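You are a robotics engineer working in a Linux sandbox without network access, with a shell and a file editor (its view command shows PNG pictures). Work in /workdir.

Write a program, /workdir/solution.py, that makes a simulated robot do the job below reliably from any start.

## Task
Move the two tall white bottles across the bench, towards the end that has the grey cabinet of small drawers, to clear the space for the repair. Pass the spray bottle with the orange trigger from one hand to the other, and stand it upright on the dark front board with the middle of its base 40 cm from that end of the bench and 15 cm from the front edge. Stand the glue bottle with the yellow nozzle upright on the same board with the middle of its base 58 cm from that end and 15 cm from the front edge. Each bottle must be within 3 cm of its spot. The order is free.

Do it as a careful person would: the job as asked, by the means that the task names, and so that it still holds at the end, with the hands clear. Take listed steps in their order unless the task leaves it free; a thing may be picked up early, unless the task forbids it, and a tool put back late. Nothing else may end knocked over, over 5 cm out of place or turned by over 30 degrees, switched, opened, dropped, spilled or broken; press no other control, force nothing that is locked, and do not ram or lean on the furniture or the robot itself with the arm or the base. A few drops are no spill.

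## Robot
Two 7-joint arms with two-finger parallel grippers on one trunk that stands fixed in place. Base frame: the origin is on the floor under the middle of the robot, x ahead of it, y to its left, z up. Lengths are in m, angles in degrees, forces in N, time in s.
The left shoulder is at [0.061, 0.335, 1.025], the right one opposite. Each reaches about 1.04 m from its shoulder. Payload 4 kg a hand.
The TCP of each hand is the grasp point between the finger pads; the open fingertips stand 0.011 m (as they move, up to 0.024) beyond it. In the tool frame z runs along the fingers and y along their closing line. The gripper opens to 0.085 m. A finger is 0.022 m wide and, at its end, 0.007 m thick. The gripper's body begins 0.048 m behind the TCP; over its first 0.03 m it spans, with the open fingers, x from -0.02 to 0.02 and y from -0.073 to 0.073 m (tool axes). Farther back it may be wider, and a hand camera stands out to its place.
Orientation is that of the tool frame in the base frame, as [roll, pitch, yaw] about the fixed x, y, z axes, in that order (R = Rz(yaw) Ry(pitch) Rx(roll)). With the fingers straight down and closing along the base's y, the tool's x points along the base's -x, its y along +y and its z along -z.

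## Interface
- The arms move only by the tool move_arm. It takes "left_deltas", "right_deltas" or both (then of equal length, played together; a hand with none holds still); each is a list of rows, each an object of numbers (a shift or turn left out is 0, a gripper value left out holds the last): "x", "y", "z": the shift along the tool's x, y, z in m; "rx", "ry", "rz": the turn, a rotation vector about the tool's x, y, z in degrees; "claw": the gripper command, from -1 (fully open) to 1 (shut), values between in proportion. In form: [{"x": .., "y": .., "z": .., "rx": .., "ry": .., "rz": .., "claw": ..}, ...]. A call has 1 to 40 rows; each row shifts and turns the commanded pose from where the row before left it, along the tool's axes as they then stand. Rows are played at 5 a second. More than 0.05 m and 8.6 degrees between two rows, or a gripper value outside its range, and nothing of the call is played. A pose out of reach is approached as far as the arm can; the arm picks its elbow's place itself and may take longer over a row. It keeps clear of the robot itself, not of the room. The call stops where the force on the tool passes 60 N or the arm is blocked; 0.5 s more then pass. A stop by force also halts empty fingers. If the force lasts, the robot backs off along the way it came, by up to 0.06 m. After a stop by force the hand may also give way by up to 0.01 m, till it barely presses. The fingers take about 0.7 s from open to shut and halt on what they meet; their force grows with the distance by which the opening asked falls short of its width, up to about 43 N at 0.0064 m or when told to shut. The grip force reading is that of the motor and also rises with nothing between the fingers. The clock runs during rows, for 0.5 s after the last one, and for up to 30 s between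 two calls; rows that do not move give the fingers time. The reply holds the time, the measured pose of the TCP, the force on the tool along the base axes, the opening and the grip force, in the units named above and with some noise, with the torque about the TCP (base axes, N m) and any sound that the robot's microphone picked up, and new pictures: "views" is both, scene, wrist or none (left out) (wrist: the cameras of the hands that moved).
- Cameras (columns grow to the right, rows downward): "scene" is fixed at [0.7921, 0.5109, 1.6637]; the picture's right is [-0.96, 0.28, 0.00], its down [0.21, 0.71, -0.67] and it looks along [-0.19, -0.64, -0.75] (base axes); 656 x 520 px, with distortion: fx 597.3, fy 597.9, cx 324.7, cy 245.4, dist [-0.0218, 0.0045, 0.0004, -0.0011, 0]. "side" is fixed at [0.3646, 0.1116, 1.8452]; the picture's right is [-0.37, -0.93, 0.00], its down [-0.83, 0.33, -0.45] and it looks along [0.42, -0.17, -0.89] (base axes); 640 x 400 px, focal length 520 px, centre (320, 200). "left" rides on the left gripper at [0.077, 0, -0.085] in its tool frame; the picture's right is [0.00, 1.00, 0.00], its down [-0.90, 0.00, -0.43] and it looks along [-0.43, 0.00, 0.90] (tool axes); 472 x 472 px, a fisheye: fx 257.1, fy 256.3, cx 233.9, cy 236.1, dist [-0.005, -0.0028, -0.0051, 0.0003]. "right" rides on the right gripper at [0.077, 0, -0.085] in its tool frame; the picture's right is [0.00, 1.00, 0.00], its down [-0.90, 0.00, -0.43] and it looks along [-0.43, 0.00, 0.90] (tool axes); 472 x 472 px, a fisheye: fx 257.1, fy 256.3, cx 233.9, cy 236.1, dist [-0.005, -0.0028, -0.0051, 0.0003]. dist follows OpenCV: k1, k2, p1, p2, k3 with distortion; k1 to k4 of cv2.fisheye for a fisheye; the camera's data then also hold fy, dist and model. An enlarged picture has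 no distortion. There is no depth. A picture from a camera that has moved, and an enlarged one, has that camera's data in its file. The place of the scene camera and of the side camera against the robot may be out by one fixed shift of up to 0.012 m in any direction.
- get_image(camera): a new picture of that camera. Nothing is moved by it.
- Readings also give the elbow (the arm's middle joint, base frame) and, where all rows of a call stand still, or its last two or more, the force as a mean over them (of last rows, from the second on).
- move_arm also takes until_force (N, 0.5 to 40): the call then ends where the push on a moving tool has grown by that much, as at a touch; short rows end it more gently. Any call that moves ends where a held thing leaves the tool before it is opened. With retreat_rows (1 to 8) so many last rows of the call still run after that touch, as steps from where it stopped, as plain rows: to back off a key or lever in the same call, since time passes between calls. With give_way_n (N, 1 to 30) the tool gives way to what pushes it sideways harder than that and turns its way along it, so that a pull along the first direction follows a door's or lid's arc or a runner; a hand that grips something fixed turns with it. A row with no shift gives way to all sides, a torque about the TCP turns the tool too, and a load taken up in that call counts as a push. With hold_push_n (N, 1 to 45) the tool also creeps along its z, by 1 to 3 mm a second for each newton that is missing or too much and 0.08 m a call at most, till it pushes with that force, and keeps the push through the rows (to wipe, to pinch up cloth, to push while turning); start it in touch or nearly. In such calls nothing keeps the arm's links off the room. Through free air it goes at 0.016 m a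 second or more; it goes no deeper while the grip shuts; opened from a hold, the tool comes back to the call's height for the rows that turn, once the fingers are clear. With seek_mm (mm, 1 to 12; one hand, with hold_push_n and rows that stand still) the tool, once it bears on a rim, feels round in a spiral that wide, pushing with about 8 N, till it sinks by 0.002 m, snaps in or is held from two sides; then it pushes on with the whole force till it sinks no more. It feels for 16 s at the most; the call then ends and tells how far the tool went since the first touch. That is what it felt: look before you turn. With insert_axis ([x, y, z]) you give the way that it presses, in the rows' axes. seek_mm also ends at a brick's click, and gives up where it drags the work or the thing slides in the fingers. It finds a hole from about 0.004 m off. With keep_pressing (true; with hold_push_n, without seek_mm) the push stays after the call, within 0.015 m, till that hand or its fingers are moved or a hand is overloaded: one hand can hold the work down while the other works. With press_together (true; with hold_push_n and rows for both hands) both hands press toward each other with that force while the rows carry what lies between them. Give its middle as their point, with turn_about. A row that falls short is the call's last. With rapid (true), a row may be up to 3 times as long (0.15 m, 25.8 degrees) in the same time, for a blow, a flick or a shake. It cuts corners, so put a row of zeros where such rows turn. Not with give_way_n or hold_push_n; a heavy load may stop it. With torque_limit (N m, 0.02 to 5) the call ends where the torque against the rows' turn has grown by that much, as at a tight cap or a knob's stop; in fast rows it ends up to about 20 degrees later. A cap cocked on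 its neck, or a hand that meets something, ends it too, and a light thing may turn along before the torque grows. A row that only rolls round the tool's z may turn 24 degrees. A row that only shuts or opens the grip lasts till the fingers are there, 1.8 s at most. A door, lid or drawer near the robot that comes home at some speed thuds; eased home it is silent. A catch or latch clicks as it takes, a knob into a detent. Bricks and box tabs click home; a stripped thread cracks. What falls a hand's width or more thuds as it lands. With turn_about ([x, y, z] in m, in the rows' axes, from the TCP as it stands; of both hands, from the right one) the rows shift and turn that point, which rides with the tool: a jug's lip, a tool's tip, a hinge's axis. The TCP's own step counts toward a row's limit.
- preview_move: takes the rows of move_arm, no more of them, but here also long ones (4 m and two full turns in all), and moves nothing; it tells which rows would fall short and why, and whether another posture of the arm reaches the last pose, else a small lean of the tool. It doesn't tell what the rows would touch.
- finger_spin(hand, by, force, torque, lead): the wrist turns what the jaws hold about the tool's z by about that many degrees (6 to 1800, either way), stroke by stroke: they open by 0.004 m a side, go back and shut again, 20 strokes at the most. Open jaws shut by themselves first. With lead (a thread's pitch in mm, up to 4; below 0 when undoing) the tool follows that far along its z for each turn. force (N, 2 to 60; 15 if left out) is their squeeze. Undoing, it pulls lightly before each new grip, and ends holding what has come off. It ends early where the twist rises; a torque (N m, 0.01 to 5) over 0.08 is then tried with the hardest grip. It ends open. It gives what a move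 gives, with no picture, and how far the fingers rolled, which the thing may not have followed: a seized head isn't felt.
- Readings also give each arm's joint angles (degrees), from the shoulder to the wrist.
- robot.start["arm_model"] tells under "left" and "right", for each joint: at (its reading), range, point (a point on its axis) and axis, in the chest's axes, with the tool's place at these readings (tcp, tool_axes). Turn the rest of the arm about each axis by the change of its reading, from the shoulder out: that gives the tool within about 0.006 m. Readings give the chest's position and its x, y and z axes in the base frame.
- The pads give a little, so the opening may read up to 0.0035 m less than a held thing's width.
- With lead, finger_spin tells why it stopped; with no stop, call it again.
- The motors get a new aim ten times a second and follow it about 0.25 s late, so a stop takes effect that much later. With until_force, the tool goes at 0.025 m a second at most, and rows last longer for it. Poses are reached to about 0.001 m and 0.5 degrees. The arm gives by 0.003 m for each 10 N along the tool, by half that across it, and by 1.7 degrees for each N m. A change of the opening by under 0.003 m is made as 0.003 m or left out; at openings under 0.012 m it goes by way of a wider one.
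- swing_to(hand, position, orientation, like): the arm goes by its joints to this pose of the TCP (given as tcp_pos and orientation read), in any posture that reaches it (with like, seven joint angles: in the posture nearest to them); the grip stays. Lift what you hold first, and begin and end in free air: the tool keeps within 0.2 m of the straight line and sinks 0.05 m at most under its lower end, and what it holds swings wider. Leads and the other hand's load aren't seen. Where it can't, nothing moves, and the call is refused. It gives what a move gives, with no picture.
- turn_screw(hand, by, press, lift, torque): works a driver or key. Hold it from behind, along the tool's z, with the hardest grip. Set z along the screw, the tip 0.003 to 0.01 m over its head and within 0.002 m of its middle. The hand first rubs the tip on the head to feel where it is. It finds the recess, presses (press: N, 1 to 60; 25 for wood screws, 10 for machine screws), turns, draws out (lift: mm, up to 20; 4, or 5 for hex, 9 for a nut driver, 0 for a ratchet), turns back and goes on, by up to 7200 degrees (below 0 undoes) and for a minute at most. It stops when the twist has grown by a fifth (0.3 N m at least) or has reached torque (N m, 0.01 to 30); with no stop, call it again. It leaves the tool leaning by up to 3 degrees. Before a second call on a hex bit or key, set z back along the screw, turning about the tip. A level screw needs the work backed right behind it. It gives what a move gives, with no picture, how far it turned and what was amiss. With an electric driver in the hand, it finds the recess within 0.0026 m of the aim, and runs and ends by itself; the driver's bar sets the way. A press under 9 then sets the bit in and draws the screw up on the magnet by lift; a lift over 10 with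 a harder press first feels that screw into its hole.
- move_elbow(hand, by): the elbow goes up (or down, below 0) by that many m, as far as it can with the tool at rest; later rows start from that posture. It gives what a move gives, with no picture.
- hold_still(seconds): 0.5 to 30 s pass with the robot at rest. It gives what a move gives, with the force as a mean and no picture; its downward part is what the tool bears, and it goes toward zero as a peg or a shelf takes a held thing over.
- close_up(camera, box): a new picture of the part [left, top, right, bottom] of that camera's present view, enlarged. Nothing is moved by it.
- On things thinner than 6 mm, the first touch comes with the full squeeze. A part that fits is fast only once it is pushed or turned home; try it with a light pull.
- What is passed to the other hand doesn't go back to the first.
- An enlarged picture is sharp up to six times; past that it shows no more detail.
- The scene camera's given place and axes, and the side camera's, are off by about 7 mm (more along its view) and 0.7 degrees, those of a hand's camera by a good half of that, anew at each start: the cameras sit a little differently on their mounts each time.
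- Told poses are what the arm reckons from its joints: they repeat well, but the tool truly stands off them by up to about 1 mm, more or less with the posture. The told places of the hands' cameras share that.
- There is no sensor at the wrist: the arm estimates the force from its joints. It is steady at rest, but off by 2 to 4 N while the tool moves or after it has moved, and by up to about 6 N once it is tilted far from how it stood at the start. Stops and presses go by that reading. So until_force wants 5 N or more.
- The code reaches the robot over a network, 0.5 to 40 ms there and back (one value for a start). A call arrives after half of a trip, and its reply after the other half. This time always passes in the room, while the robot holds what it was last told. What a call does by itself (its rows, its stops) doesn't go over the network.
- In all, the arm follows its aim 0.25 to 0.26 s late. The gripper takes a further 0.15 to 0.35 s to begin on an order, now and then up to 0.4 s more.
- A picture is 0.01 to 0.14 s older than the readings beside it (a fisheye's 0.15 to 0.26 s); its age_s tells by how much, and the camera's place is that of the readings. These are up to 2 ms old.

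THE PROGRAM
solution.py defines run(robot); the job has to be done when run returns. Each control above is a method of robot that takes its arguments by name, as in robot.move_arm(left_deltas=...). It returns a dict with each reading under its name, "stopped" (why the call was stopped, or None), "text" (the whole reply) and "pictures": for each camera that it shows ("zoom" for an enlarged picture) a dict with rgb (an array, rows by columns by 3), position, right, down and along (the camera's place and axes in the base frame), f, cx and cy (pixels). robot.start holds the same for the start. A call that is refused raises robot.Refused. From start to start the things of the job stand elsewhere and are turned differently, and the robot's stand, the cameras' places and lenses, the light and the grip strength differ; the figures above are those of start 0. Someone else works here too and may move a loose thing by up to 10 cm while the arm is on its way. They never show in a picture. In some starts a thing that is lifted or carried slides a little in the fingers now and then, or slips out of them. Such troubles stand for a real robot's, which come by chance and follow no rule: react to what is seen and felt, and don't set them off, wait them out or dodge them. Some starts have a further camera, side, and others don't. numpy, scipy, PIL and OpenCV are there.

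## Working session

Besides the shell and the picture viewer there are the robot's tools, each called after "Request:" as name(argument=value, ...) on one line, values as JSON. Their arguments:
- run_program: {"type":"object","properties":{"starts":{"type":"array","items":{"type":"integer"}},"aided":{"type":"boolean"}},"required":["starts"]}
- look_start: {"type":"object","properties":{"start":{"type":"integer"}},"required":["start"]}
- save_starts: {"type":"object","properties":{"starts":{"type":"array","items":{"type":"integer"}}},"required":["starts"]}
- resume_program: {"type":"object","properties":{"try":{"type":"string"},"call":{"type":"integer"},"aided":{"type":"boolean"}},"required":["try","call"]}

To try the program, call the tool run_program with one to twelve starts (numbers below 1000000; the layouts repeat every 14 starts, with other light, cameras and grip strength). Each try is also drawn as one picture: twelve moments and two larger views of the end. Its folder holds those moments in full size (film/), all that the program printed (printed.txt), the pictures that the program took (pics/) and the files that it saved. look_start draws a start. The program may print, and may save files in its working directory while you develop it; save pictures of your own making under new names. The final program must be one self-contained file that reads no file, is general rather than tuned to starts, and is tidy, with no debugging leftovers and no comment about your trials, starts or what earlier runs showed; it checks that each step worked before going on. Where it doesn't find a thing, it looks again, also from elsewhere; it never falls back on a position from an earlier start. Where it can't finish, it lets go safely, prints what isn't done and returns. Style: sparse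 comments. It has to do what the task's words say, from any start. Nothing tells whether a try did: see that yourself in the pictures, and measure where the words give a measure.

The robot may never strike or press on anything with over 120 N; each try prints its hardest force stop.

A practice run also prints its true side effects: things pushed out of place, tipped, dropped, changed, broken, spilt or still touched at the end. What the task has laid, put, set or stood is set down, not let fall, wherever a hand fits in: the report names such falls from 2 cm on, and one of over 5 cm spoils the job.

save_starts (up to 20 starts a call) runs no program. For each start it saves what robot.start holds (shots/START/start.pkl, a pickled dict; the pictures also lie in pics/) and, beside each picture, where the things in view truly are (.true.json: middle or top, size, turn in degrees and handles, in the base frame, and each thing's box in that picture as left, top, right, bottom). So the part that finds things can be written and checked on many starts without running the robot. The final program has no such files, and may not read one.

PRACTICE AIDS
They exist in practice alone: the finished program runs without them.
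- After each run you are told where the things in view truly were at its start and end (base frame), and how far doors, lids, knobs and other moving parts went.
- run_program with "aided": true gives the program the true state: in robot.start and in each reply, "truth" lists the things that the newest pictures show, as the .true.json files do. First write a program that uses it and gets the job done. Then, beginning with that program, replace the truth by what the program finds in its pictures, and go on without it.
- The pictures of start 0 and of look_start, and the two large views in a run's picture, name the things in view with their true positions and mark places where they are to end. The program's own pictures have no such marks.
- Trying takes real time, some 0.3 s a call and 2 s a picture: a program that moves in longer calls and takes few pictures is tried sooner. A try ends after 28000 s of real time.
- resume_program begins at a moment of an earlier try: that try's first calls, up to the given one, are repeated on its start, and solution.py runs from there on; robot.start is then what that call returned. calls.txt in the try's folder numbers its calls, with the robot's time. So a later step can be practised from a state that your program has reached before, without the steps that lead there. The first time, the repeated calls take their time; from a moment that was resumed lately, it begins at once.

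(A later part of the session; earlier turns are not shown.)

Request:
run_program(starts=[202,203,204,205,206,207], aided=true)

```text
start 202: the program ran to its end; ended at 67 s after 66 calls; force stops 0; side effects: sprayer is still touched; picture: runs/019_start202/film.png
truly, at the start (base frame, m): spray bottle middle [0.712, -0.397, 0.985], turned -90.0 degrees; bench front board top [0.68, -0.34, 0.85], turned -90.0 degrees; glue bottle middle [0.708, -0.124, 0.937], turned 50.0 degrees
truly, at the end (base frame, m): spray bottle middle [0.673, -0.401, 0.985], turned -60.0 degrees; bench front board top [0.68, -0.34, 0.85], turned -90.0 degrees; glue bottle middle [0.708, -0.124, 0.937], turned 50.0 degrees; spray bottle trigger middle [0.655, -0.369, 1.075], turned to -0.0 degrees (shut 0.0, open 20.0); left stick yoke middle [0.954, -0.391, 0.894], turned to 0.4 degrees (shut -28.0, open 28.0); corroded battery plug middle [0.907, -0.25, 0.887], turned 63.0 degrees; radio transmitter middle [0.988, -0.341, 0.904], turned -110.0 degrees; left control stick middle [0.962, -0.394, 0.863], turned to 0.0 degrees (shut 0.0, open 28.0); toothbrush middle [0.96, -0.5, 0.858], turned -177.0 degrees; corroded charge port middle [0.952, -0.239, 0.887], turned -110.0 degrees; right stick yoke middle [0.992, -0.286, 0.894], turned to 0.4 degrees (shut -28.0, open 28.0); right control stick middle [1.001, -0.289, 0.863], turned to 0.0 degrees (shut 0.0, open 28.0); amber screwdriver middle [0.957, -0.549, 0.863], turned -172.0 degrees; new battery lead middle [0.898, -0.718, 0.854]; leaked battery pack middle [1.027, -0.571, 0.864], turned -67.0 degrees; new battery plug middle [0.926, -0.703, 0.856], turned -90.0 degrees
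truly, parts that move: spray bottle trigger turns from 0 (shut) to 20 (open) degrees: -0 at the start, -0 to -0 on the way, -0 at the end; left stick yoke turns from -28 (shut) to 28 (open) degrees: 0.4 at the start, 0.4 to 0.4 on the way, 0.4 at the end; left control stick turns from 0 (shut) to 28 (open) degrees: 0 at the start, 0 to 0 on the way, 0 at the end; right stick yoke turns from -28 (shut) to 28 (open) degrees: 0.4 at the start, 0.4 to 0.4 on the way, 0.4 at the end; right control stick turns from 0 (shut) to 28 (open) degrees: 0 at the start, 0 to 0 on the way, 0 at the end
Stopping: the right hand did not get hold of the spray bottle. | Not done: the spray bottle is not seen standing on its spot and has not been passed from hand to hand. | Not done: the glue bottle is not seen standing on its spot.

start 203: the program ran to its end; ended at 197 s after 202 calls; force stops 0; side effects: none; picture: runs/019_start203/film.png
truly, at the start (base frame, m): spray bottle middle [0.786, -0.454, 0.985], turned -90.0 degrees; bench front board top [0.73, -0.39, 0.85], turned -90.0 degrees; glue bottle middle [0.765, -0.175, 0.937], turned -86.0 degrees
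truly, at the end (base frame, m): spray bottle middle [0.737, 0.231, 0.985], turned -55.0 degrees; bench front board top [0.73, -0.39, 0.85], turned -90.0 degrees; glue bottle middle [0.738, 0.045, 0.937], turned 26.0 degrees; spray bottle trigger middle [0.716, 0.261, 1.075], turned to -0.0 degrees (shut 0.0, open 20.0)
truly, parts that move: spray bottle trigger turns from 0 (shut) to 20 (open) degrees: -0 at the start, -0 to -0 on the way, -0 at the end; right stick yoke turns from -28 (shut) to 28 (open) degrees: 0.4 at the start, 0.4 to 0.4 on the way, 0.4 at the end; right control stick turns from 0 (shut) to 28 (open) degrees: 0 at the start, 0 to 0 on the way, 0 at the end; left stick yoke turns from -28 (shut) to 28 (open) degrees: 0.4 at the start, 0.4 to 0.4 on the way, 0.4 at the end; left control stick turns from 0 (shut) to 28 (open) degrees: 0 at the start, 0 to 0 on the way, 0 at the end; aerial tip slides from 0 (shut) to 145 (open) mm: -0 at the start, -0 to -0 on the way, -0 at the end; red toggle switch turns from -14 (shut) to 14 (open) degrees: 14 at the start, 14 to 14 on the way, 14 at the end

start 204: the program ran to its end; ended at 276 s after 218 calls; force stops 0; side effects: none; picture: runs/019_start204/film.png
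truly, at the start (base frame, m): spray bottle middle [0.808, -0.398, 0.985], turned -90.0 degrees; bench front board top [0.73, -0.34, 0.85], turned -90.0 degrees; glue bottle middle [0.782, -0.127, 0.937], turned 88.0 degrees
truly, at the end (base frame, m): spray bottle middle [0.739, 0.282, 0.985], turned -55.0 degrees; bench front board top [0.73, -0.34, 0.85], turned -90.0 degrees; glue bottle middle [0.738, 0.104, 0.937], turned 124.0 degrees; spray bottle trigger middle [0.717, 0.312, 1.075], turned to -0.0 degrees (shut 0.0, open 20.0)
truly, parts that move: spray bottle trigger turns from 0 (shut) to 20 (open) degrees: -0 at the start, -0 to -0 on the way, -0 at the end; right stick yoke turns from -28 (shut) to 28 (open) degrees: 0.4 at the start, 0.4 to 0.4 on the way, 0.4 at the end; right control stick turns from 0 (shut) to 28 (open) degrees: 0 at the start, 0 to 0 on the way, 0 at the end; yellow toggle switch turns from -14 (shut) to 14 (open) degrees: 14 at the start, 14 to 14 on the way, 14 at the end; left stick yoke turns from -28 (shut) to 28 (open) degrees: 0.4 at the start, 0.4 to 0.4 on the way, 0.4 at the end; left control stick turns from 0 (shut) to 28 (open) degrees: 0 at the start, 0 to 0 on the way, 0 at the end

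start 205: the program ran to its end; ended at 182 s after 187 calls; force stops 0; side effects: none; picture: runs/019_start205/film.png
truly, at the start (base frame, m): spray bottle middle [0.755, -0.29, 0.985], turned -90.0 degrees; bench front board top [0.73, -0.29, 0.85], turned -90.0 degrees; glue bottle middle [0.745, -0.095, 0.937], turned -113.0 degrees
truly, at the end (base frame, m): spray bottle middle [0.74, 0.336, 0.985], turned -55.0 degrees; bench front board top [0.73, -0.29, 0.85], turned -90.0 degrees; glue bottle middle [0.736, 0.153, 0.937], turned -144.0 degrees; spray bottle trigger middle [0.719, 0.366, 1.075], turned to -0.0 degrees (shut 0.0, open 20.0)
truly, parts that move: spray bottle trigger turns from 0 (shut) to 20 (open) degrees: -0 at the start, -0 to -0 on the way, -0 at the end; left stick yoke turns from -28 (shut) to 28 (open) degrees: 0.4 at the start, 0.4 to 0.4 on the way, 0.4 at the end; right stick yoke turns from -28 (shut) to 28 (open) degrees: 0.4 at the start, 0.4 to 0.4 on the way, 0.4 at the end; right control stick turns from 0 (shut) to 28 (open) degrees: 0 at the start, 0 to 0 on the way, 0 at the end; left control stick turns from 0 (shut) to 28 (open) degrees: 0 at the start, 0 to 0 on the way, 0 at the end; yellow toggle switch turns from -14 (shut) to 14 (open) degrees: 14 at the start, 14 to 14 on the way, 14 at the end; red toggle switch turns from -14 (shut) to 14 (open) degrees: 14 at the start, 14 to 14 on the way, 14 at the end
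Setback: the spray bottle is not where the right hand was going. | Setback: the glue bottle is not where the right hand was going.

start 206: the program ran to its end; ended at 152 s after 155 calls; force stops 0; side effects: none; picture: runs/019_start206/film.png
truly, at the start (base frame, m): spray bottle middle [0.853, -0.423, 0.985], turned -90.0 degrees; bench front board top [0.78, -0.39, 0.85], turned -90.0 degrees; glue bottle middle [0.865, -0.209, 0.937], turned -71.0 degrees
truly, at the end (base frame, m): spray bottle middle [0.79, 0.23, 0.985], turned -54.0 degrees; bench front board top [0.78, -0.39, 0.85], turned -90.0 degrees; glue bottle middle [0.789, 0.047, 0.937], turned -55.0 degrees; spray bottle trigger middle [0.769, 0.259, 1.075], turned to -0.0 degrees (shut 0.0, open 20.0)
truly, parts that move: spray bottle trigger turns from 0 (shut) to 20 (open) degrees: -0 at the start, -0 to -0 on the way, -0 at the end; left stick yoke turns from -28 (shut) to 28 (open) degrees: 0.4 at the start, 0.4 to 0.4 on the way, 0.4 at the end; left control stick turns from 0 (shut) to 28 (open) degrees: 0 at the start, 0 to 0 on the way, 0 at the end; right stick yoke turns from -28 (shut) to 28 (open) degrees: 0.4 at the start, 0.4 to 0.4 on the way, 0.4 at the end; right control stick turns from 0 (shut) to 28 (open) degrees: 0 at the start, 0 to 0 on the way, 0 at the end; red toggle switch turns from -14 (shut) to 14 (open) degrees: 14 at the start, 14 to 14 on the way, 14 at the end; yellow toggle switch turns from -14 (shut) to 14 (open) degrees: 14 at the start, 14 to 14 on the way, 14 at the end; aerial tip slides from 0 (shut) to 145 (open) mm: -0 at the start, -0 to -0 on the way, -0 at the end

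start 207: the program ran to its end; ended at 49 s after 27 calls; force stops 0; side effects: sprayer is still touched; picture: runs/019_start207/film.png
truly, at the start (base frame, m): spray bottle middle [0.718, -0.247, 0.985], turned -90.0 degrees; bench front board top [0.68, -0.34, 0.85], turned -90.0 degrees; glue bottle middle [0.695, -0.11, 0.937], turned 5.0 degrees
truly, at the end (base frame, m): spray bottle middle [0.716, -0.248, 0.985], turned -100.0 degrees; bench front board top [0.68, -0.34, 0.85], turned -90.0 degrees; glue bottle middle [0.695, -0.11, 0.937], turned 5.0 degrees; spray bottle trigger middle [0.724, -0.212, 1.076], turned to -0.0 degrees (shut 0.0, open 20.0); corroded battery plug middle [0.907, -0.25, 0.887], turned 63.0 degrees; old battery lead middle [0.926, -0.274, 0.89]; old board plug middle [0.939, -0.279, 0.887], turned -110.0 degrees; corroded charge port middle [0.952, -0.239, 0.887], turned -110.0 degrees; radio transmitter middle [0.988, -0.341, 0.904], turned -110.0 degrees; left stick yoke middle [0.954, -0.39, 0.894], turned to 0.4 degrees (shut -28.0, open 28.0); right stick yoke middle [0.992, -0.286, 0.894], turned to 0.4 degrees (shut -28.0, open 28.0); left control stick middle [0.962, -0.393, 0.863], turned to 0.0 degrees (shut 0.0, open 28.0); right control stick middle [1.001, -0.289, 0.863], turned to 0.0 degrees (shut 0.0, open 28.0); aerial tip middle [1.029, -0.355, 0.92], slid to -0.0 (shut 0.0, open 0.145); yellow toggle switch middle [1.003, -0.436, 0.935], turned to 14.0 degrees (shut -14.0, open 14.0); red toggle switch middle [1.059, -0.282, 0.935], turned to 14.0 degrees (shut -14.0, open 14.0)
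truly, parts that move: spray bottle trigger turns from 0 (shut) to 20 (open) degrees: -0 at the start, -0 to -0 on the way, -0 at the end; left stick yoke turns from -28 (shut) to 28 (open) degrees: 0.4 at the start, 0.4 to 0.4 on the way, 0.4 at the end; left control stick turns from 0 (shut) to 28 (open) degrees: 0 at the start, 0 to 0 on the way, 0 at the end; right stick yoke turns from -28 (shut) to 28 (open) degrees: 0.4 at the start, 0.4 to 0.4 on the way, 0.4 at the end; right control stick turns from 0 (shut) to 28 (open) degrees: 0 at the start, 0 to 0 on the way, 0 at the end; red toggle switch turns from -14 (shut) to 14 (open) degrees: 14 at the start, 14 to 14 on the way, 14 at the end; yellow toggle switch turns from -14 (shut) to 14 (open) degrees: 14 at the start, 14 to 14 on the way, 14 at the end; aerial tip slides from 0 (shut) to 145 (open) mm: -0 at the start, -0 to -0 on the way, -0 at the end
Stopping: the right hand did not arrive: stopped in row 4 (right hand): the held thing left the tool; the commanded pose is now the measured one. | Not done: the spray bottle is not seen standing on its spot and has not been passed from hand to hand. | Not done: the glue bottle is not seen standing on its spot.
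```

```bash
cd /workdir && grep -v "glue seen -" runs/019_start202/log.txt | sed -n '15,$p' | cut -c1-150 | tail -32; grep -v "glue seen -" runs/019_start207/log.txt | tail -8 | cut -c1-150;  grep ">>\|HARN" runs/019_start204/log.txt | tr '\n' ' '; grep -v "spra seen -" runs/019_start203/log.txt | sed -n 18,34p | cut -c1-150; cd dev; python show.py 019_start207:12 019_start203:14
```

```text
      OBS12 spra seen right [0.69] [ 0.718 -0.397  0.875] yaw -90 tilt 1.7 rel [ 0.001 -0.     0.003] ERR [ 2. -2.  0.] 0 ttilt 0 foot 0.874 0.7s
>> carry spray bottle 
41.8 R move_ [ 0.693 -0.403  1.047] 30 0 F [0.2, 1.3, -4.3] gap 0.0459 39.7 [ -23   44   12  111 -119   85  154] 
      OBS14 spra seen right [0.65] [ 0.705 -0.399  0.876] yaw -76 tilt 2.8 rel [0.001 0.    0.003] ERR [ 3. -1.  1.] -1 ttilt 1 foot 0.874 0.8s
44.7 R move_ [ 0.676 -0.403  1.047] 44 0 F [0.0, 1.3, -4.8] gap 0.0459 39.5 [ -28   48   13   98 -103   93  144] 
      OBS16 spra seen right [0.72] [ 0.685 -0.395  0.876] yaw -60 tilt 2.6 rel [0.001 0.    0.004] ERR [4. 1. 0.] -0 ttilt 0 foot 0.875 0.8s
>> set_down spray bottle 
47.0 R move_ [ 0.671 -0.405  1.031] 44 0 F [1.2, 1.6, -4.0] gap 0.0459 39.8 [ -29   50   13   99 -103   94  147] 
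49.6 R move_ [ 0.672 -0.405  1.023] 44 0 F [2.4, 1.4, 0.9] gap 0.0459 38.5 [ -29   51   13   99 -103   94  148] stopped in row 10 (right hand): the fo
      OBS18 spra seen right [0.73] [ 0.681 -0.398  0.852] yaw -60 tilt 2.7 rel [0.001 0.    0.004] ERR [4. 0. 1.] -0 ttilt 1 foot 0.85 0.8s
52.5 R move_ [ 0.671 -0.406  1.022] 44 0 F [1.1, 2.0, 4.6] gap 0.0853 0.0 [ -29   51   13   99 -103   94  148] 
54.8 R move_ [ 0.586 -0.491  1.022] 45 0 F [1.5, 2.2, 2.3] gap 0.0853 0.0 [-42  51  14  99 -90 102 149] 
      OBS20 spra seen - [0.81] [ 0.675 -0.402  0.85 ] yaw -61 tilt 0.0 ERR [ 2. -1. -0.] -1 ttilt 0 foot 0.85 0.5s
H True
>> survey
57.4 R move_ [ 0.56  -0.459  1.2  ] 38 22 F [-0.4, 1.6, 2.3] gap 0.0853 0.1 [-32  16  22  96 -75  85 110] 
      OBS22 spra seen - [0.82] [ 0.675 -0.402  0.85 ] yaw -61 tilt 0.0 ERR [ 2. -1. -0.] -1 ttilt 0 foot 0.85 0.5s
>> make_handier spray bottle
>> fetch spray bottle   
   preview right right hand would fall short: row 1, 2 (row 1: joint 4 at its end (1 is at the shoulder); short by 0.072 m and 18.0 degrees; another p
   preview right right hand would fall short: row 1, 2 (row 1: joint 4 at its end (1 is at the shoulder); short by 0.047 m and 10.0 degrees; another p
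>> close_on right spray bottle  
60.3 R move_ [ 0.528 -0.441  1.021] 15 0 F [-0.1, 1.3, 3.7] gap 0.0853 0.0 [ -25   46   32  144 -117  113  175] 
      OBS24 spra seen - [0.85] [ 0.678 -0.401  0.85 ] yaw -61 tilt 0.0 ERR [ 5. -0. -0.] -1 ttilt 0 foot 0.85 0.5s
62.5 R move_ [ 0.604 -0.42   1.023] 14 0 F [-1.1, 1.9, 3.5] gap 0.0853 0.0 [ -16   44   25  136 -133  101  167] 
      OBS26 spra seen - [0.83] [ 0.675 -0.404  0.85 ] yaw -62 tilt 0.0 ERR [ 2. -3. -0.] -2 ttilt 0 foot 0.85 0.5s
64.5 R move_ [ 0.673 -0.404  1.022] 14 0 F [-2.3, 2.7, 4.2] gap 0.0853 0.0 [ -10   45   22  126 -142   91  161] 
      OBS28 spra seen - [0.76] [ 0.675 -0.403  0.85 ] yaw -60 tilt 0.0 ERR [ 2. -2. -0.] 0 ttilt 0 foot 0.85 0.5s
67.1 R move_ [ 0.673 -0.404  1.022] 14 0 F [-2.2, 2.9, 4.3] gap 0.0465 40.5 [ -10   45   22  127 -142   91  161] 
Stopping: the right hand did not get hold of the spray bottle.
Not done: the spray bottle is not seen standing on its spot and has not been passed from hand to hand.
Not done: the glue bottle is not seen standing on its spot.
      OBS8 spra seen - [0.75] [ 0.718 -0.25   0.85 ] yaw -89 tilt 0.0 ERR [-0. -3. -0.] 1 ttilt 0 foot 0.85 0.5s
44.6 R move_ [ 0.717 -0.252  1.022] 51 0 F [-0.9, -1.2, -0.4] gap 0.0851 0.1 [-48  64 -50  96 -85  44 154] 
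      OBS10 spra seen - [0.78] [ 0.718 -0.25   0.85 ] yaw -90 tilt 0.0 ERR [-0. -3. -0.] -0 ttilt 0 foot 0.85 0.5s
47.2 R move_ [ 0.716 -0.252  1.022] 51 0 F [-0.8, -1.4, -0.5] gap 0.042 33.3 [-48  64 -50  97 -85  44 154] 
48.5 R move_ [ 0.716 -0.251  1.047] 51 0 F [-1.0, 0.1, -1.3] gap 0.0293 33.9 [-48  61 -50  97 -85  44 152] stopped in row 4 (right hand): the held thi
Stopping: the right hand did not arrive: stopped in row 4 (right hand): the held thing left the tool; the commanded pose is now the measured one.
Not done: the spray bottle is not seen standing on its spot and has not been passed from hand to hand.
Not done: the glue bottle is not seen standing on its spot.
>> find_bench >> survey >> fetch glue bottle    >> close_on left glue bottle   >> carry glue bottle  >> set_down glue bottle  >> survey HARNESS DONE >> let_go >> survey >> fetch spray bottle    >> fetch glue bottle    >> close_on left glue bottle   >> carry glue bottle  >> set_down glue bottle  >> let_go >> survey >> fetch spray bottle    >> close_on right spray bottle   >> carry spray bottle  >> pass_over >> close_on left spray bottle   >> carry spray bottle  >> set_down spray bottle  >> let_go >> survey 39.1 R move_ [ 0.764 -0.176  0.984] -6 10 F [2.8, -0.7, 1.1] gap 0.0851 0.0 [ -4  57 -46 106 -32 -78  46] 
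      OBS10 glue seen - [0.65] [ 0.768 -0.175  0.85 ] yaw 94 tilt 0.0 ERR [ 3. -0.  0.] -0 ttilt 0 foot 0.85 0.4s
41.2 R move_ [ 0.764 -0.175  0.985] -6 10 F [2.0, -0.8, 3.4] gap 0.0315 37.7 [ -4  57 -46 106 -32 -78  45] 
42.5 R move_ [ 0.764 -0.176  1.009] -6 10 F [2.7, -1.3, -1.1] gap 0.0288 39.0 [ -5  54 -48 106 -35 -76  48] 
      OBS12 glue seen right [0.61, 0.62] [ 0.762 -0.178  0.874] yaw 96 tilt 1.4 rel [-0.001  0.001  0.001] ERR [-1. -0.  2.] 0 ttilt 0 foot 0.871 1.7s
>> carry glue bottle 
45.7 R move_ [ 0.754 -0.176  1.009] 9 10 F [2.6, -0.6, -2.4] gap 0.0288 38.9 [-16  52 -49 113 -16 -62  44] 
      OBS14 glue seen right [0.69] [ 0.759 -0.176  0.875] yaw 111 tilt 1.6 rel [-0.     0.     0.001] ERR [1. 0. 3.] 1 ttilt 1 foot 0.871 0.5s
47.5 R move_ [ 0.747 -0.177  1.009] 24 10 F [1.9, -1.7, -2.5] gap 0.0288 39.1 [-30  56 -54 113   7 -45  39] 
      OBS16 glue seen right [0.71] [ 0.746 -0.177  0.874] yaw 122 tilt 0.4 rel [-0.001  0.     0.001] ERR [ 0. -0.  2.] -4 ttilt 1 foot 0.871 0.5s
50.1 R move_ [ 0.737 -0.175  1.009] 39 10 F [1.9, -1.9, -2.7] gap 0.0288 39.0 [-42  64 -65 106  30 -23  34] 
      OBS18 glue seen right [0.69] [ 0.736 -0.177  0.875] yaw 140 tilt 1.2 rel [-0.001 -0.     0.001] ERR [-0. -0.  3.] -1 ttilt 1 foot 0.871 0.5s
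52.0 R move_ [ 0.728 -0.178  1.009] 54 10 F [1.5, -0.9, -1.7] gap 0.0288 38.6 [-48  86 -90  94  48  12  39] 
      OBS20 glue seen right [0.66] [ 0.725 -0.179  0.874] yaw 160 tilt 1.6 rel [-0.001 -0.001  0.002] ERR [-1. -0.  2.] 4 ttilt 0 foot 0.871 0.5s
>> set_down glue bottle 
53.9 R move_ [ 0.732 -0.179  0.995] 54 10 F [1.5, -0.2, -1.6] gap 0.0288 38.5 [-48  88 -89  94  48  12  40] 
56.3 R move_ [ 0.732 -0.178  0.988] 54 10 F [2.2, -1.2, 1.6] gap 0.0288 38.8 [-48  89 -89  94  49  12  41] stopped in row 9 (right hand): the force onTraceback (most recent call last):
  File "/workdir/dev/show.py", line 20, in <module>
    P,V=obs(r,int(n)); it=[(s,T) for s,T in zip((M.SPRAY_SHAPE,M.GLUE_SHAPE),P[1]['est']) if T is not None]
                                                                             ~^^^
IndexError: list index out of range
```

View /workdir/pics/show.png

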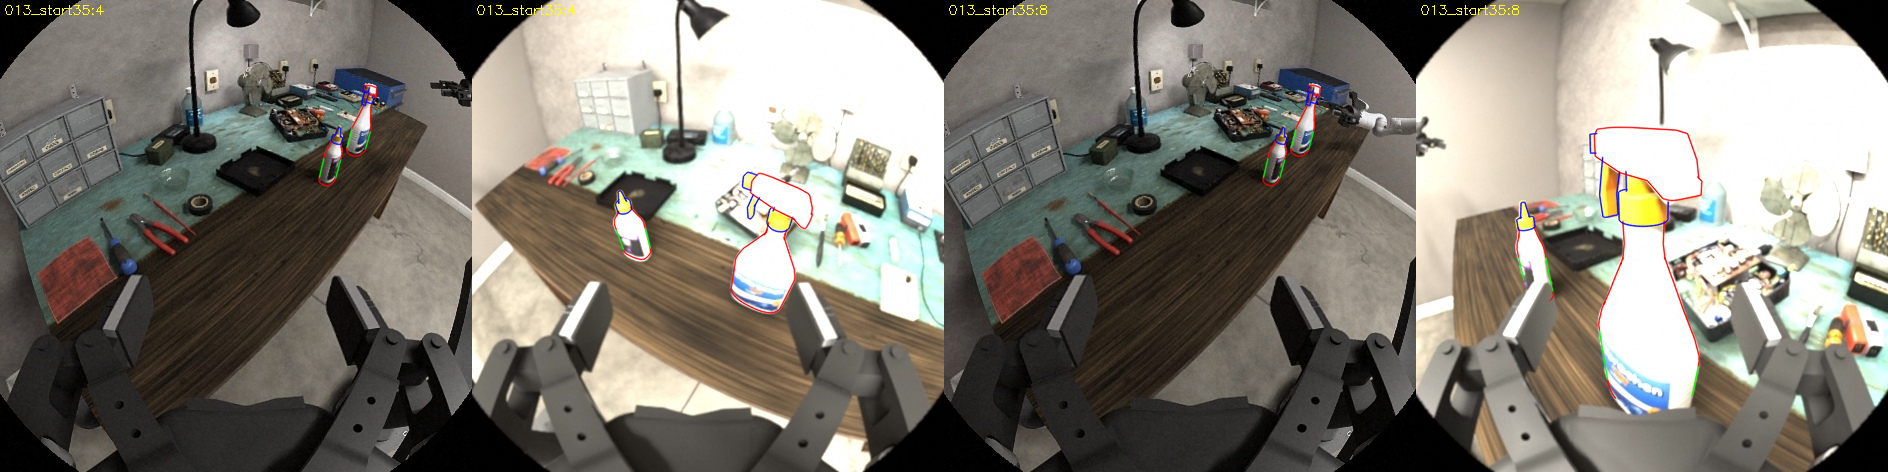

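```bash
cd /workdir; wc -l dev/final.py; sed -n 1,330p dev/final.py
```

```text
950 dev/final.py
"""Moves the spray bottle (by way of both hands) and the glue bottle to their spots on the bench.

The bottles are found and followed by fitting their outlines to the pictures of the hand cameras.
"""
from dataclasses import dataclass, replace
from functools import partial
from itertools import product

import cv2
import numpy as np
from scipy.spatial import cKDTree
from scipy.spatial.transform import Rotation

BENCH_Z = 0.85
SPRAY_SPOT, GLUE_SPOT = (0.15, -0.40, 0), (0.15, -0.58, 0)  # from the front corner at the cabinet's end
SPOT_TOLERANCE = 0.018
FREE_DEPTH = 0.19  # tools and parts lie along the back of the board
CARRY_LIFT = 0.025
STAND_OFFS = (0.15, 0.075, 0.0)
WITHDRAWAL = 0.12
ROUNDS = 30
FAST, SLOW, CREEP = 0.2, 0.06, 0.012
OPEN, SHUT = -1, 1
UP = np.array([0.0, 0.0, 1.0])
WRIST, WRIST_REACH = -0.31 * UP, 0.705  # in the tool frame; from the shoulder, with the elbow still bent
WHITE, TINTED, LABEL = 0, 1, 2
FLOOR_GREY = np.array([0.48, 0.46, 0.42])


class Trouble(Exception):
    """A step did not work."""


# ---------------------------------------------------------------- poses (4 x 4 matrices)

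def pose(position=(0, 0, 0), rotation=np.eye(3)):
    T = np.eye(4)
    T[:3, :3], T[:3, 3] = rotation, position
    return T


def inverse(T):
    return pose(-T[:3, :3].T @ T[:3, 3], T[:3, :3].T)


def apply(T, points):
    return np.asarray(points) @ T[:3, :3].T + T[:3, 3]


def shifted(T, by):
    return pose(T[:3, 3] + by, T[:3, :3])


def backed(T, by):
    return shifted(T, -by * T[:3, 2])


def turn(vector):
    return Rotation.from_rotvec(vector, degrees=True).as_matrix()


def turn_between(A, B):
    return Rotation.from_matrix(A[:3, :3].T @ B[:3, :3]).as_rotvec(degrees=True)


def apart(A, B):
    return np.linalg.norm(B[:3, 3] - A[:3, 3])


def steps_between(A, B, metres, degrees):
    return int(max(apart(A, B) / metres, np.linalg.norm(turn_between(A, B)) / degrees)) + 1


def between(A, B, part):
    return pose(A[:3, 3] + part * (B - A)[:3, 3], A[:3, :3] @ turn(part * turn_between(A, B)))


def divided(way, metres=0.02, degrees=6):
    return [between(A, B, part) for A, B in zip(way, way[1:])
            for part in np.linspace(0, 1, steps_between(A, B, metres, degrees) + 1)[1:]]


def aimed(position, yaw, pitch):
    """A hand pointing along yaw and downward by pitch, with its camera on top."""
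    return pose(position, turn(yaw * UP) @ turn([0, pitch, 0]) @ [[0, 0, 1], [0, -1, 0], [1, 0, 0]])


def standing(place, yaw, lift=0.0):
    return pose([place[0], place[1], BENCH_Z + lift], turn(yaw * UP))


def bearing(vector):
    return np.degrees(np.arctan2(vector[1], vector[0]))


def tilt(T):
    return np.degrees(np.arccos(np.clip(T[2, 2], -1, 1)))


def unit(v):
    return v / (np.linalg.norm(v, axis=-1, keepdims=True) + 1e-12)


def ramp(x, low, high):
    return np.clip((x - low) / (high - low), 0, 1)


# ---------------------------------------------------------------- shapes

class BottleShape:
    """Stacks of rounded rings: (height, offset, half length, half thickness, squareness), in mm.

    The frame has its origin in the middle of the base, z up and x along the long side.
    """

    def __init__(self, parts, label, tinted_at, white_at, period):
        self.parts = [np.array(rings) * [1e-3, 1e-3, 1e-3, 1e-3, 1] for _, rings in parts]
        self.tinted_at, self.white_at = np.outer(tinted_at, UP) / 1000, np.outer(white_at, UP) / 1000
        self.period = period
        centres, areas, paints, ends, sides = [], [], [], [], []
        for (paint, _), rings in zip(parts, self.parts):
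            a = self._mesh(rings)
            b = np.roll(a, -1, 1)
            centre = (a[:-1] + a[1:] + b[:-1] + b[1:]) / 4
            face = sum(map(len, centres)) + np.arange(centre.size // 3).reshape(centre.shape[:2])
            centres.append(centre.reshape(-1, 3))
            areas.append(np.cross(b[1:] - a[:-1], a[1:] - b[:-1]).reshape(-1, 3) / 2)
            paints.append(np.full(face.size, paint))
            ends += [np.stack(pair, -2).reshape(-1, 2, 3) for pair in ((a[:-1], a[1:]), (a[1:-1], b[1:-1]))]
            sides += [np.dstack(pair).reshape(-1, 2) for pair in ((face, np.roll(face, 1, 1)), (face[:-1], face[1:]))]
        self.centres, self.areas, self.paints, self.ends, self.sides = map(
            np.concatenate, (centres, areas, paints, ends, sides))
        low, high, half_width = np.array(label) / 1000
        x, _, z = self.centres.T
        self.paints[(z > low) & (z < high) & (abs(x) < half_width)] = LABEL
        self.middle = UP * z.max() / 2
        self.cloud = self.centres[::7]
        self.tree = cKDTree(self.cloud)

    @staticmethod
    def _mesh(rings):
        rows = [np.linspace(a, b, int((b[0] - a[0]) / 0.007) + 1, endpoint=False) for a, b in zip(rings, rings[1:])]
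        shrink = np.array([[1, 1, k, k, 1] for k in (0.01, 0.5)])
        rows = np.vstack([rings[0] * shrink, *rows, rings[-1], rings[-1] * shrink[::-1]])
        z, offset, a, b, power = rows.T[..., None]
        angle = np.linspace(0, 2 * np.pi, 40, endpoint=False)
        c, s = np.cos(angle), np.sin(angle)
        r = (abs(c) ** power + abs(s) ** power) ** (-1 / power)
        return np.dstack(np.broadcast_arrays(offset + a * r * c, b * r * s, z))

    def contains(self, points):
        inside = np.zeros(points.shape[:-1], bool)
        height, side = points[..., 2], abs(points[..., 1])
        for rings in self.parts:
            near = (height > rings[0, 0]) & (height < rings[-1, 0]) & (side < rings[:, 3].max())
            x, y, z = points[near].T
            offset, a, b, power = (np.interp(z, rings[:, 0], column) for column in rings.T[1:])
            inside[near] |= abs((x - offset) / a) ** power + abs(y / b) ** power < 1
        return inside

    def distance(self, points):
        return self.tree.query(points, distance_upper_bound=0.06)[0].min()

    def outline(self, eye):
        """The mesh edges that bound the shape as seen from eye: their ends, outward normals and paints."""
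        front = ((eye - self.centres) * self.areas).sum(1) > 0
        rim = front[self.sides[:, 0]] != front[self.sides[:, 1]]
        faces = self.sides[rim]
        return self.ends[rim], unit(unit(self.areas[faces]).sum(1)), self.paints[faces].max(1)


SPRAY_SHAPE = BottleShape([  # body, collar, head, nozzle, trigger
    (WHITE, [(0, 0, 48.7, 25, 2.6), (7.5, 0, 53.7, 29.6, 2.5), (100, 0, 53.6, 29, 2.5), (117, 0, 48, 26, 2.4),
             (139.5, 0, 35.8, 21.5, 2.3), (160, 0, 24.5, 18.5, 2.2), (178, 0, 15.2, 15, 2), (190, 0, 13.5, 13.5, 2),
             (212, 0, 14, 14, 2)]),
    (TINTED, [(208, 0, 16.3, 16.3, 2), (226, 0, 16.2, 16.2, 2), (227, 0, 11, 11, 2), (240, 0, 11, 11, 2)]),
    (WHITE, [(229, 34.3, 4.5, 13, 5), (237, 27.4, 12.4, 13, 5), (239, 12.6, 26, 13, 5), (249, -4.2, 41, 14, 5),
             (264, -8, 37.3, 14, 5), (266, -11.7, 33, 13, 5), (269, -31, 12.3, 10.6, 5)]),
    (TINTED, [(251, -50, 8, 8, 5), (266, -50, 8, 8, 5)]),
    (TINTED, [(201, -41.4, 2.6, 6.5, 4), (218, -43.4, 3.8, 6.8, 4), (248, -36, 4.5, 6.8, 4)]),
], label=(12, 92, 50), tinted_at=(212, 221), white_at=(110, 135, 160, 190, 256), period=360)

GLUE_SHAPE = BottleShape([  # body, cap with nozzle
    (WHITE, [(0, 0, 29, 17.5, 3), (5.5, 0, 33, 21, 2.9), (92, 0, 32.3, 21, 2.9), (101.5, 0, 30, 19.4, 2.8),
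             (116, 0, 19.8, 15.7, 2.3), (127, 0, 13.7, 13.7, 2), (134, 0, 13.7, 13.7, 2)]),
    (TINTED, [(132, 0, 14.5, 14.5, 2), (147, 0, 14.5, 14.5, 2), (149, 0, 7.6, 7.6, 2), (174, 0, 3.2, 3.2, 2)]),
], label=(12, 76, 30), tinted_at=(139, 153), white_at=(85, 100, 112), period=180)


class HandShape:
    """The hand as boxes (low corner, high corner) in the tool frame."""

    BODY = np.array([[(-20, -73, -95), (20, 73, -48)], [(-40, -40, -330), (40, 40, -95)],
                     [(0, -25, -150), (100, 25, -88)], [(0, -48, -175), (75, 48, -140)],
                     [(-56, -20, -124), (0, 20, -86)]]) / 1000
    middle = -0.1 * UP

    def __init__(self, gap):
        y, tip = gap / 2, 0.024 - 0.013 * (gap / 0.085) ** 2
        finger = np.array([[(-0.012, y, tip - 0.045), (0.012, y + 0.014, tip)],
                           [(-0.02, y, -0.06), (0.02, y + 0.032, tip - 0.04)]])
        self.boxes = np.concatenate([self.BODY, finger, np.sort(finger * [1, -1, 1], 1)])

    def _distances(self, points):
        p = points[:, None]
        return np.linalg.norm(p - np.clip(p, self.boxes[:, 0], self.boxes[:, 1]), axis=2).min(1)

    def contains(self, points):
        inside = (points[..., 2] < 0.025) & (abs(points[..., 1]) < 0.075) & (abs(points[..., 0]) < 0.1)
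        inside[inside] = self._distances(points[inside]) == 0
        return inside

    def distance(self, points):
        return self._distances(points).min()


def finger_outline():
    """Short pieces of the open gripper's inner outline, as its camera sees it, in the tool frame."""
    pad = np.array([(9.5, 48.6, 10.5), (9, 42.6, 10.5), (-11, 42.6, 10.5), (-11, 42.6, -26.5)])
    palm = np.array([(4.5, 16.4, -48.7), (4.5, 16.4, -45.7), (4.5, 9, -45.7), (4.5, 0, -47.9)])
    cuts = [np.linspace(a, b, 2 + int(np.linalg.norm(b - a) / step)) / 1000
            for line, step in ((pad, 3), (palm, 1)) for a, b in zip(line, line[1:])]
    half = np.concatenate([np.stack([cut[:-1], cut[1:]], 1) for cut in cuts])
    return np.concatenate([half, half[:, ::-1] * [1, -1, 1]])


# ---------------------------------------------------------------- pictures

def sample(image, pixels):
    flat = pixels.reshape(-1, 2).astype(np.float32)
    grid = np.resize(flat, (len(flat) // 1000 + 1, 1000, 2))
    values = cv2.remap(image, grid, None, cv2.INTER_LINEAR)
    return values.reshape(-1, *image.shape[2:])[:len(flat)].reshape(pixels.shape[:-1] + image.shape[2:])


class View:
    """A hand camera's fisheye picture; solids are the (shape, pose) pairs that may hide something in it."""

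    def __init__(self, picture, gains, offset=0.0, solids=()):
        self.picture, self.solids = picture, solids
        self.eye = np.asarray(picture["position"], float) + offset
        self.axes = np.array([picture["right"], picture["down"], picture["along"]], float)
        self.rgb = cv2.GaussianBlur(np.float32(picture["rgb"] * gains), (0, 0), 0.6)
        hue, saturation, value = cv2.split(cv2.cvtColor(self.rgb, cv2.COLOR_RGB2HSV))
        self.pale = self.rgb.min(2)
        self.white = ramp(saturation, 0.4, 0.25) * ramp(self.pale, 0.12, 0.26)
        self.tinted = (ramp(hue, 16, 23) * ramp(hue, 72, 62)
                       * ramp(saturation, 0.38, 0.56) * ramp(saturation * value, 0.1, 0.2))

    def project(self, points):
        x, y, z = np.moveaxis((points - self.eye) @ self.axes.T, -1, 0)
        lens, r = self.picture, np.hypot(x, y) + 1e-9
        angle = np.arctan2(r, z)
        scale = angle * np.polyval([*lens["dist"][3::-1], 1], angle ** 2) / r
        pixels = np.stack([lens["cx"] + lens["f"] * x * scale, lens["cy"] + lens["fy"] * y * scale], -1)
        return np.where(angle[..., None] < 1.04, pixels, -1e4)

    def frames(self, pixels):
        return ((pixels > 1) & (pixels < np.array(self.pale.shape[::-1]) - 2)).all(-1)

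    def sees(self, points, solids):
        seen = self.frames(self.project(points))
        rays, lengths = unit(self.eye - points), np.linalg.norm(self.eye - points, axis=1)
        for shape, T in [*self.solids, *solids]:
            towards = apply(T, shape.middle) - points
            near = seen & (np.linalg.norm(np.cross(towards, rays), axis=1) < 0.15)
            steps = (towards * rays).sum(1)[near, None] + np.linspace(-0.14, 0.14, 40)
            steps = np.clip(steps, 0.002, lengths[near, None] - 0.03)
            probes = points[near, None] + rays[near, None] * steps[..., None]
            seen[near] = ~shape.contains(apply(inverse(T), probes)).any(1)
        return seen

    def outline(self, shape, T, solids):
        ends, outward, paints = shape.outline(apply(inverse(T), self.eye))
        ends, outward = apply(T, ends), outward @ T[:3, :3].T
        seen = self.sees(ends.mean(1) + 0.001 * outward, [(shape, T), *solids])
        seen &= self.frames(self.project(ends)).all(1)
        return ends[seen], outward[seen], paints[seen]

    def edges(self, pixels, normals, paints, offsets):
        """How much it looks as if each paint ends at these offsets (pixels) along its outward normal."""
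        half = np.maximum(1.0, offsets[:, 1:2] - offsets[:, :1])
        inner, outer = (pixels[:, None] + normals[:, None] * (offsets + d)[..., None] for d in (-half, half))
        pale_in, pale_out = sample(self.pale, inner), sample(self.pale, outer)
        change = sample(self.rgb, inner) - sample(self.rgb, outer)
        strength = np.choose(paints[:, None], [
            (pale_in - pale_out) / (0.35 + 0.4 * pale_in),
            (change @ [1.2, 0.8, -2.0]) * sample(self.tinted, inner - normals[:, None]),
            abs(change).max(-1)])
        return np.tanh(2 * np.maximum(strength, 0)) * self.frames(outer)

    def match(self, ends, outward, paints, spread):
        """Matches model edges to picture edges within about spread (m).

        Gives for each: its pixel shift per metre of motion, the shift it asks for, a weight, its length and support.
        """
        points = ends.mean(1)
        pixels = self.project(points)
        slope = np.stack([self.project(points + d) - pixels for d in 1e-7 * np.eye(3)], -1) / 1e-7
        along = np.einsum("nij,nj->ni", slope, ends[:, 1] - ends[:, 0])
        normals = unit(along[:, ::-1] * [1, -1])
        normals *= np.sign(np.einsum("ni,nij,nj->n", normals, slope, outward))[:, None]
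        gain = np.einsum("ni,nij->nj", normals, slope)
        sigma = np.hypot(spread * np.linalg.norm(gain, axis=1), 1.0)
        steps = np.linspace(-2.5, 2.5, 31)
        strength = self.edges(pixels, normals, paints, sigma[:, None] * steps)
        belief = strength ** 3 * np.exp(-steps ** 2 / 2)
        miss = sigma * (belief @ steps) / (belief.sum(1) + 1e-9)
        length = np.linalg.norm(along, axis=1)
        weight = length * belief.max(1) / (belief.max(1) + 0.02) / sigma ** 2
        return gain, miss, weight, length, ramp((strength * np.exp(-steps ** 2 / 6)).max(1), 0.05, 0.3)

    def agreement(self, shape, T, solids):
        """How well the picture bears out the shape at this pose (0 to 1), and how much that counts."""
        points, areas = apply(T, shape.centres[::3]), shape.areas[::3] @ T[:3, :3].T
        paints, size = shape.paints[::3], np.maximum((unit(self.eye - points) * areas).sum(1), 0)
        shown = size.copy()
        shown[size > 0] *= self.sees((points + 0.001 * unit(areas))[size > 0], [(shape, T), *solids])
        outline = self.outline(shape, T, solids)
        if shown.sum() <= 0.3 * size.sum() or len(outline[0]) < 10:
            return 0.0, 0.0
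        *_, length, support = self.match(*outline, 0.001)
        marks = [np.average(support, weights=length * np.where(outline[2] == LABEL, 0.2, 1))]
        for paint, image in ((WHITE, self.white), (TINTED, self.tinted)):
            own = paints == paint
            if shown[own].sum() > 0.2 * size[own].sum():
                marks.append(np.average(sample(image, self.project(points[own])), weights=shown[own]))
        return np.prod(marks), shown.sum() / size.sum() * np.sqrt(length.sum())
```

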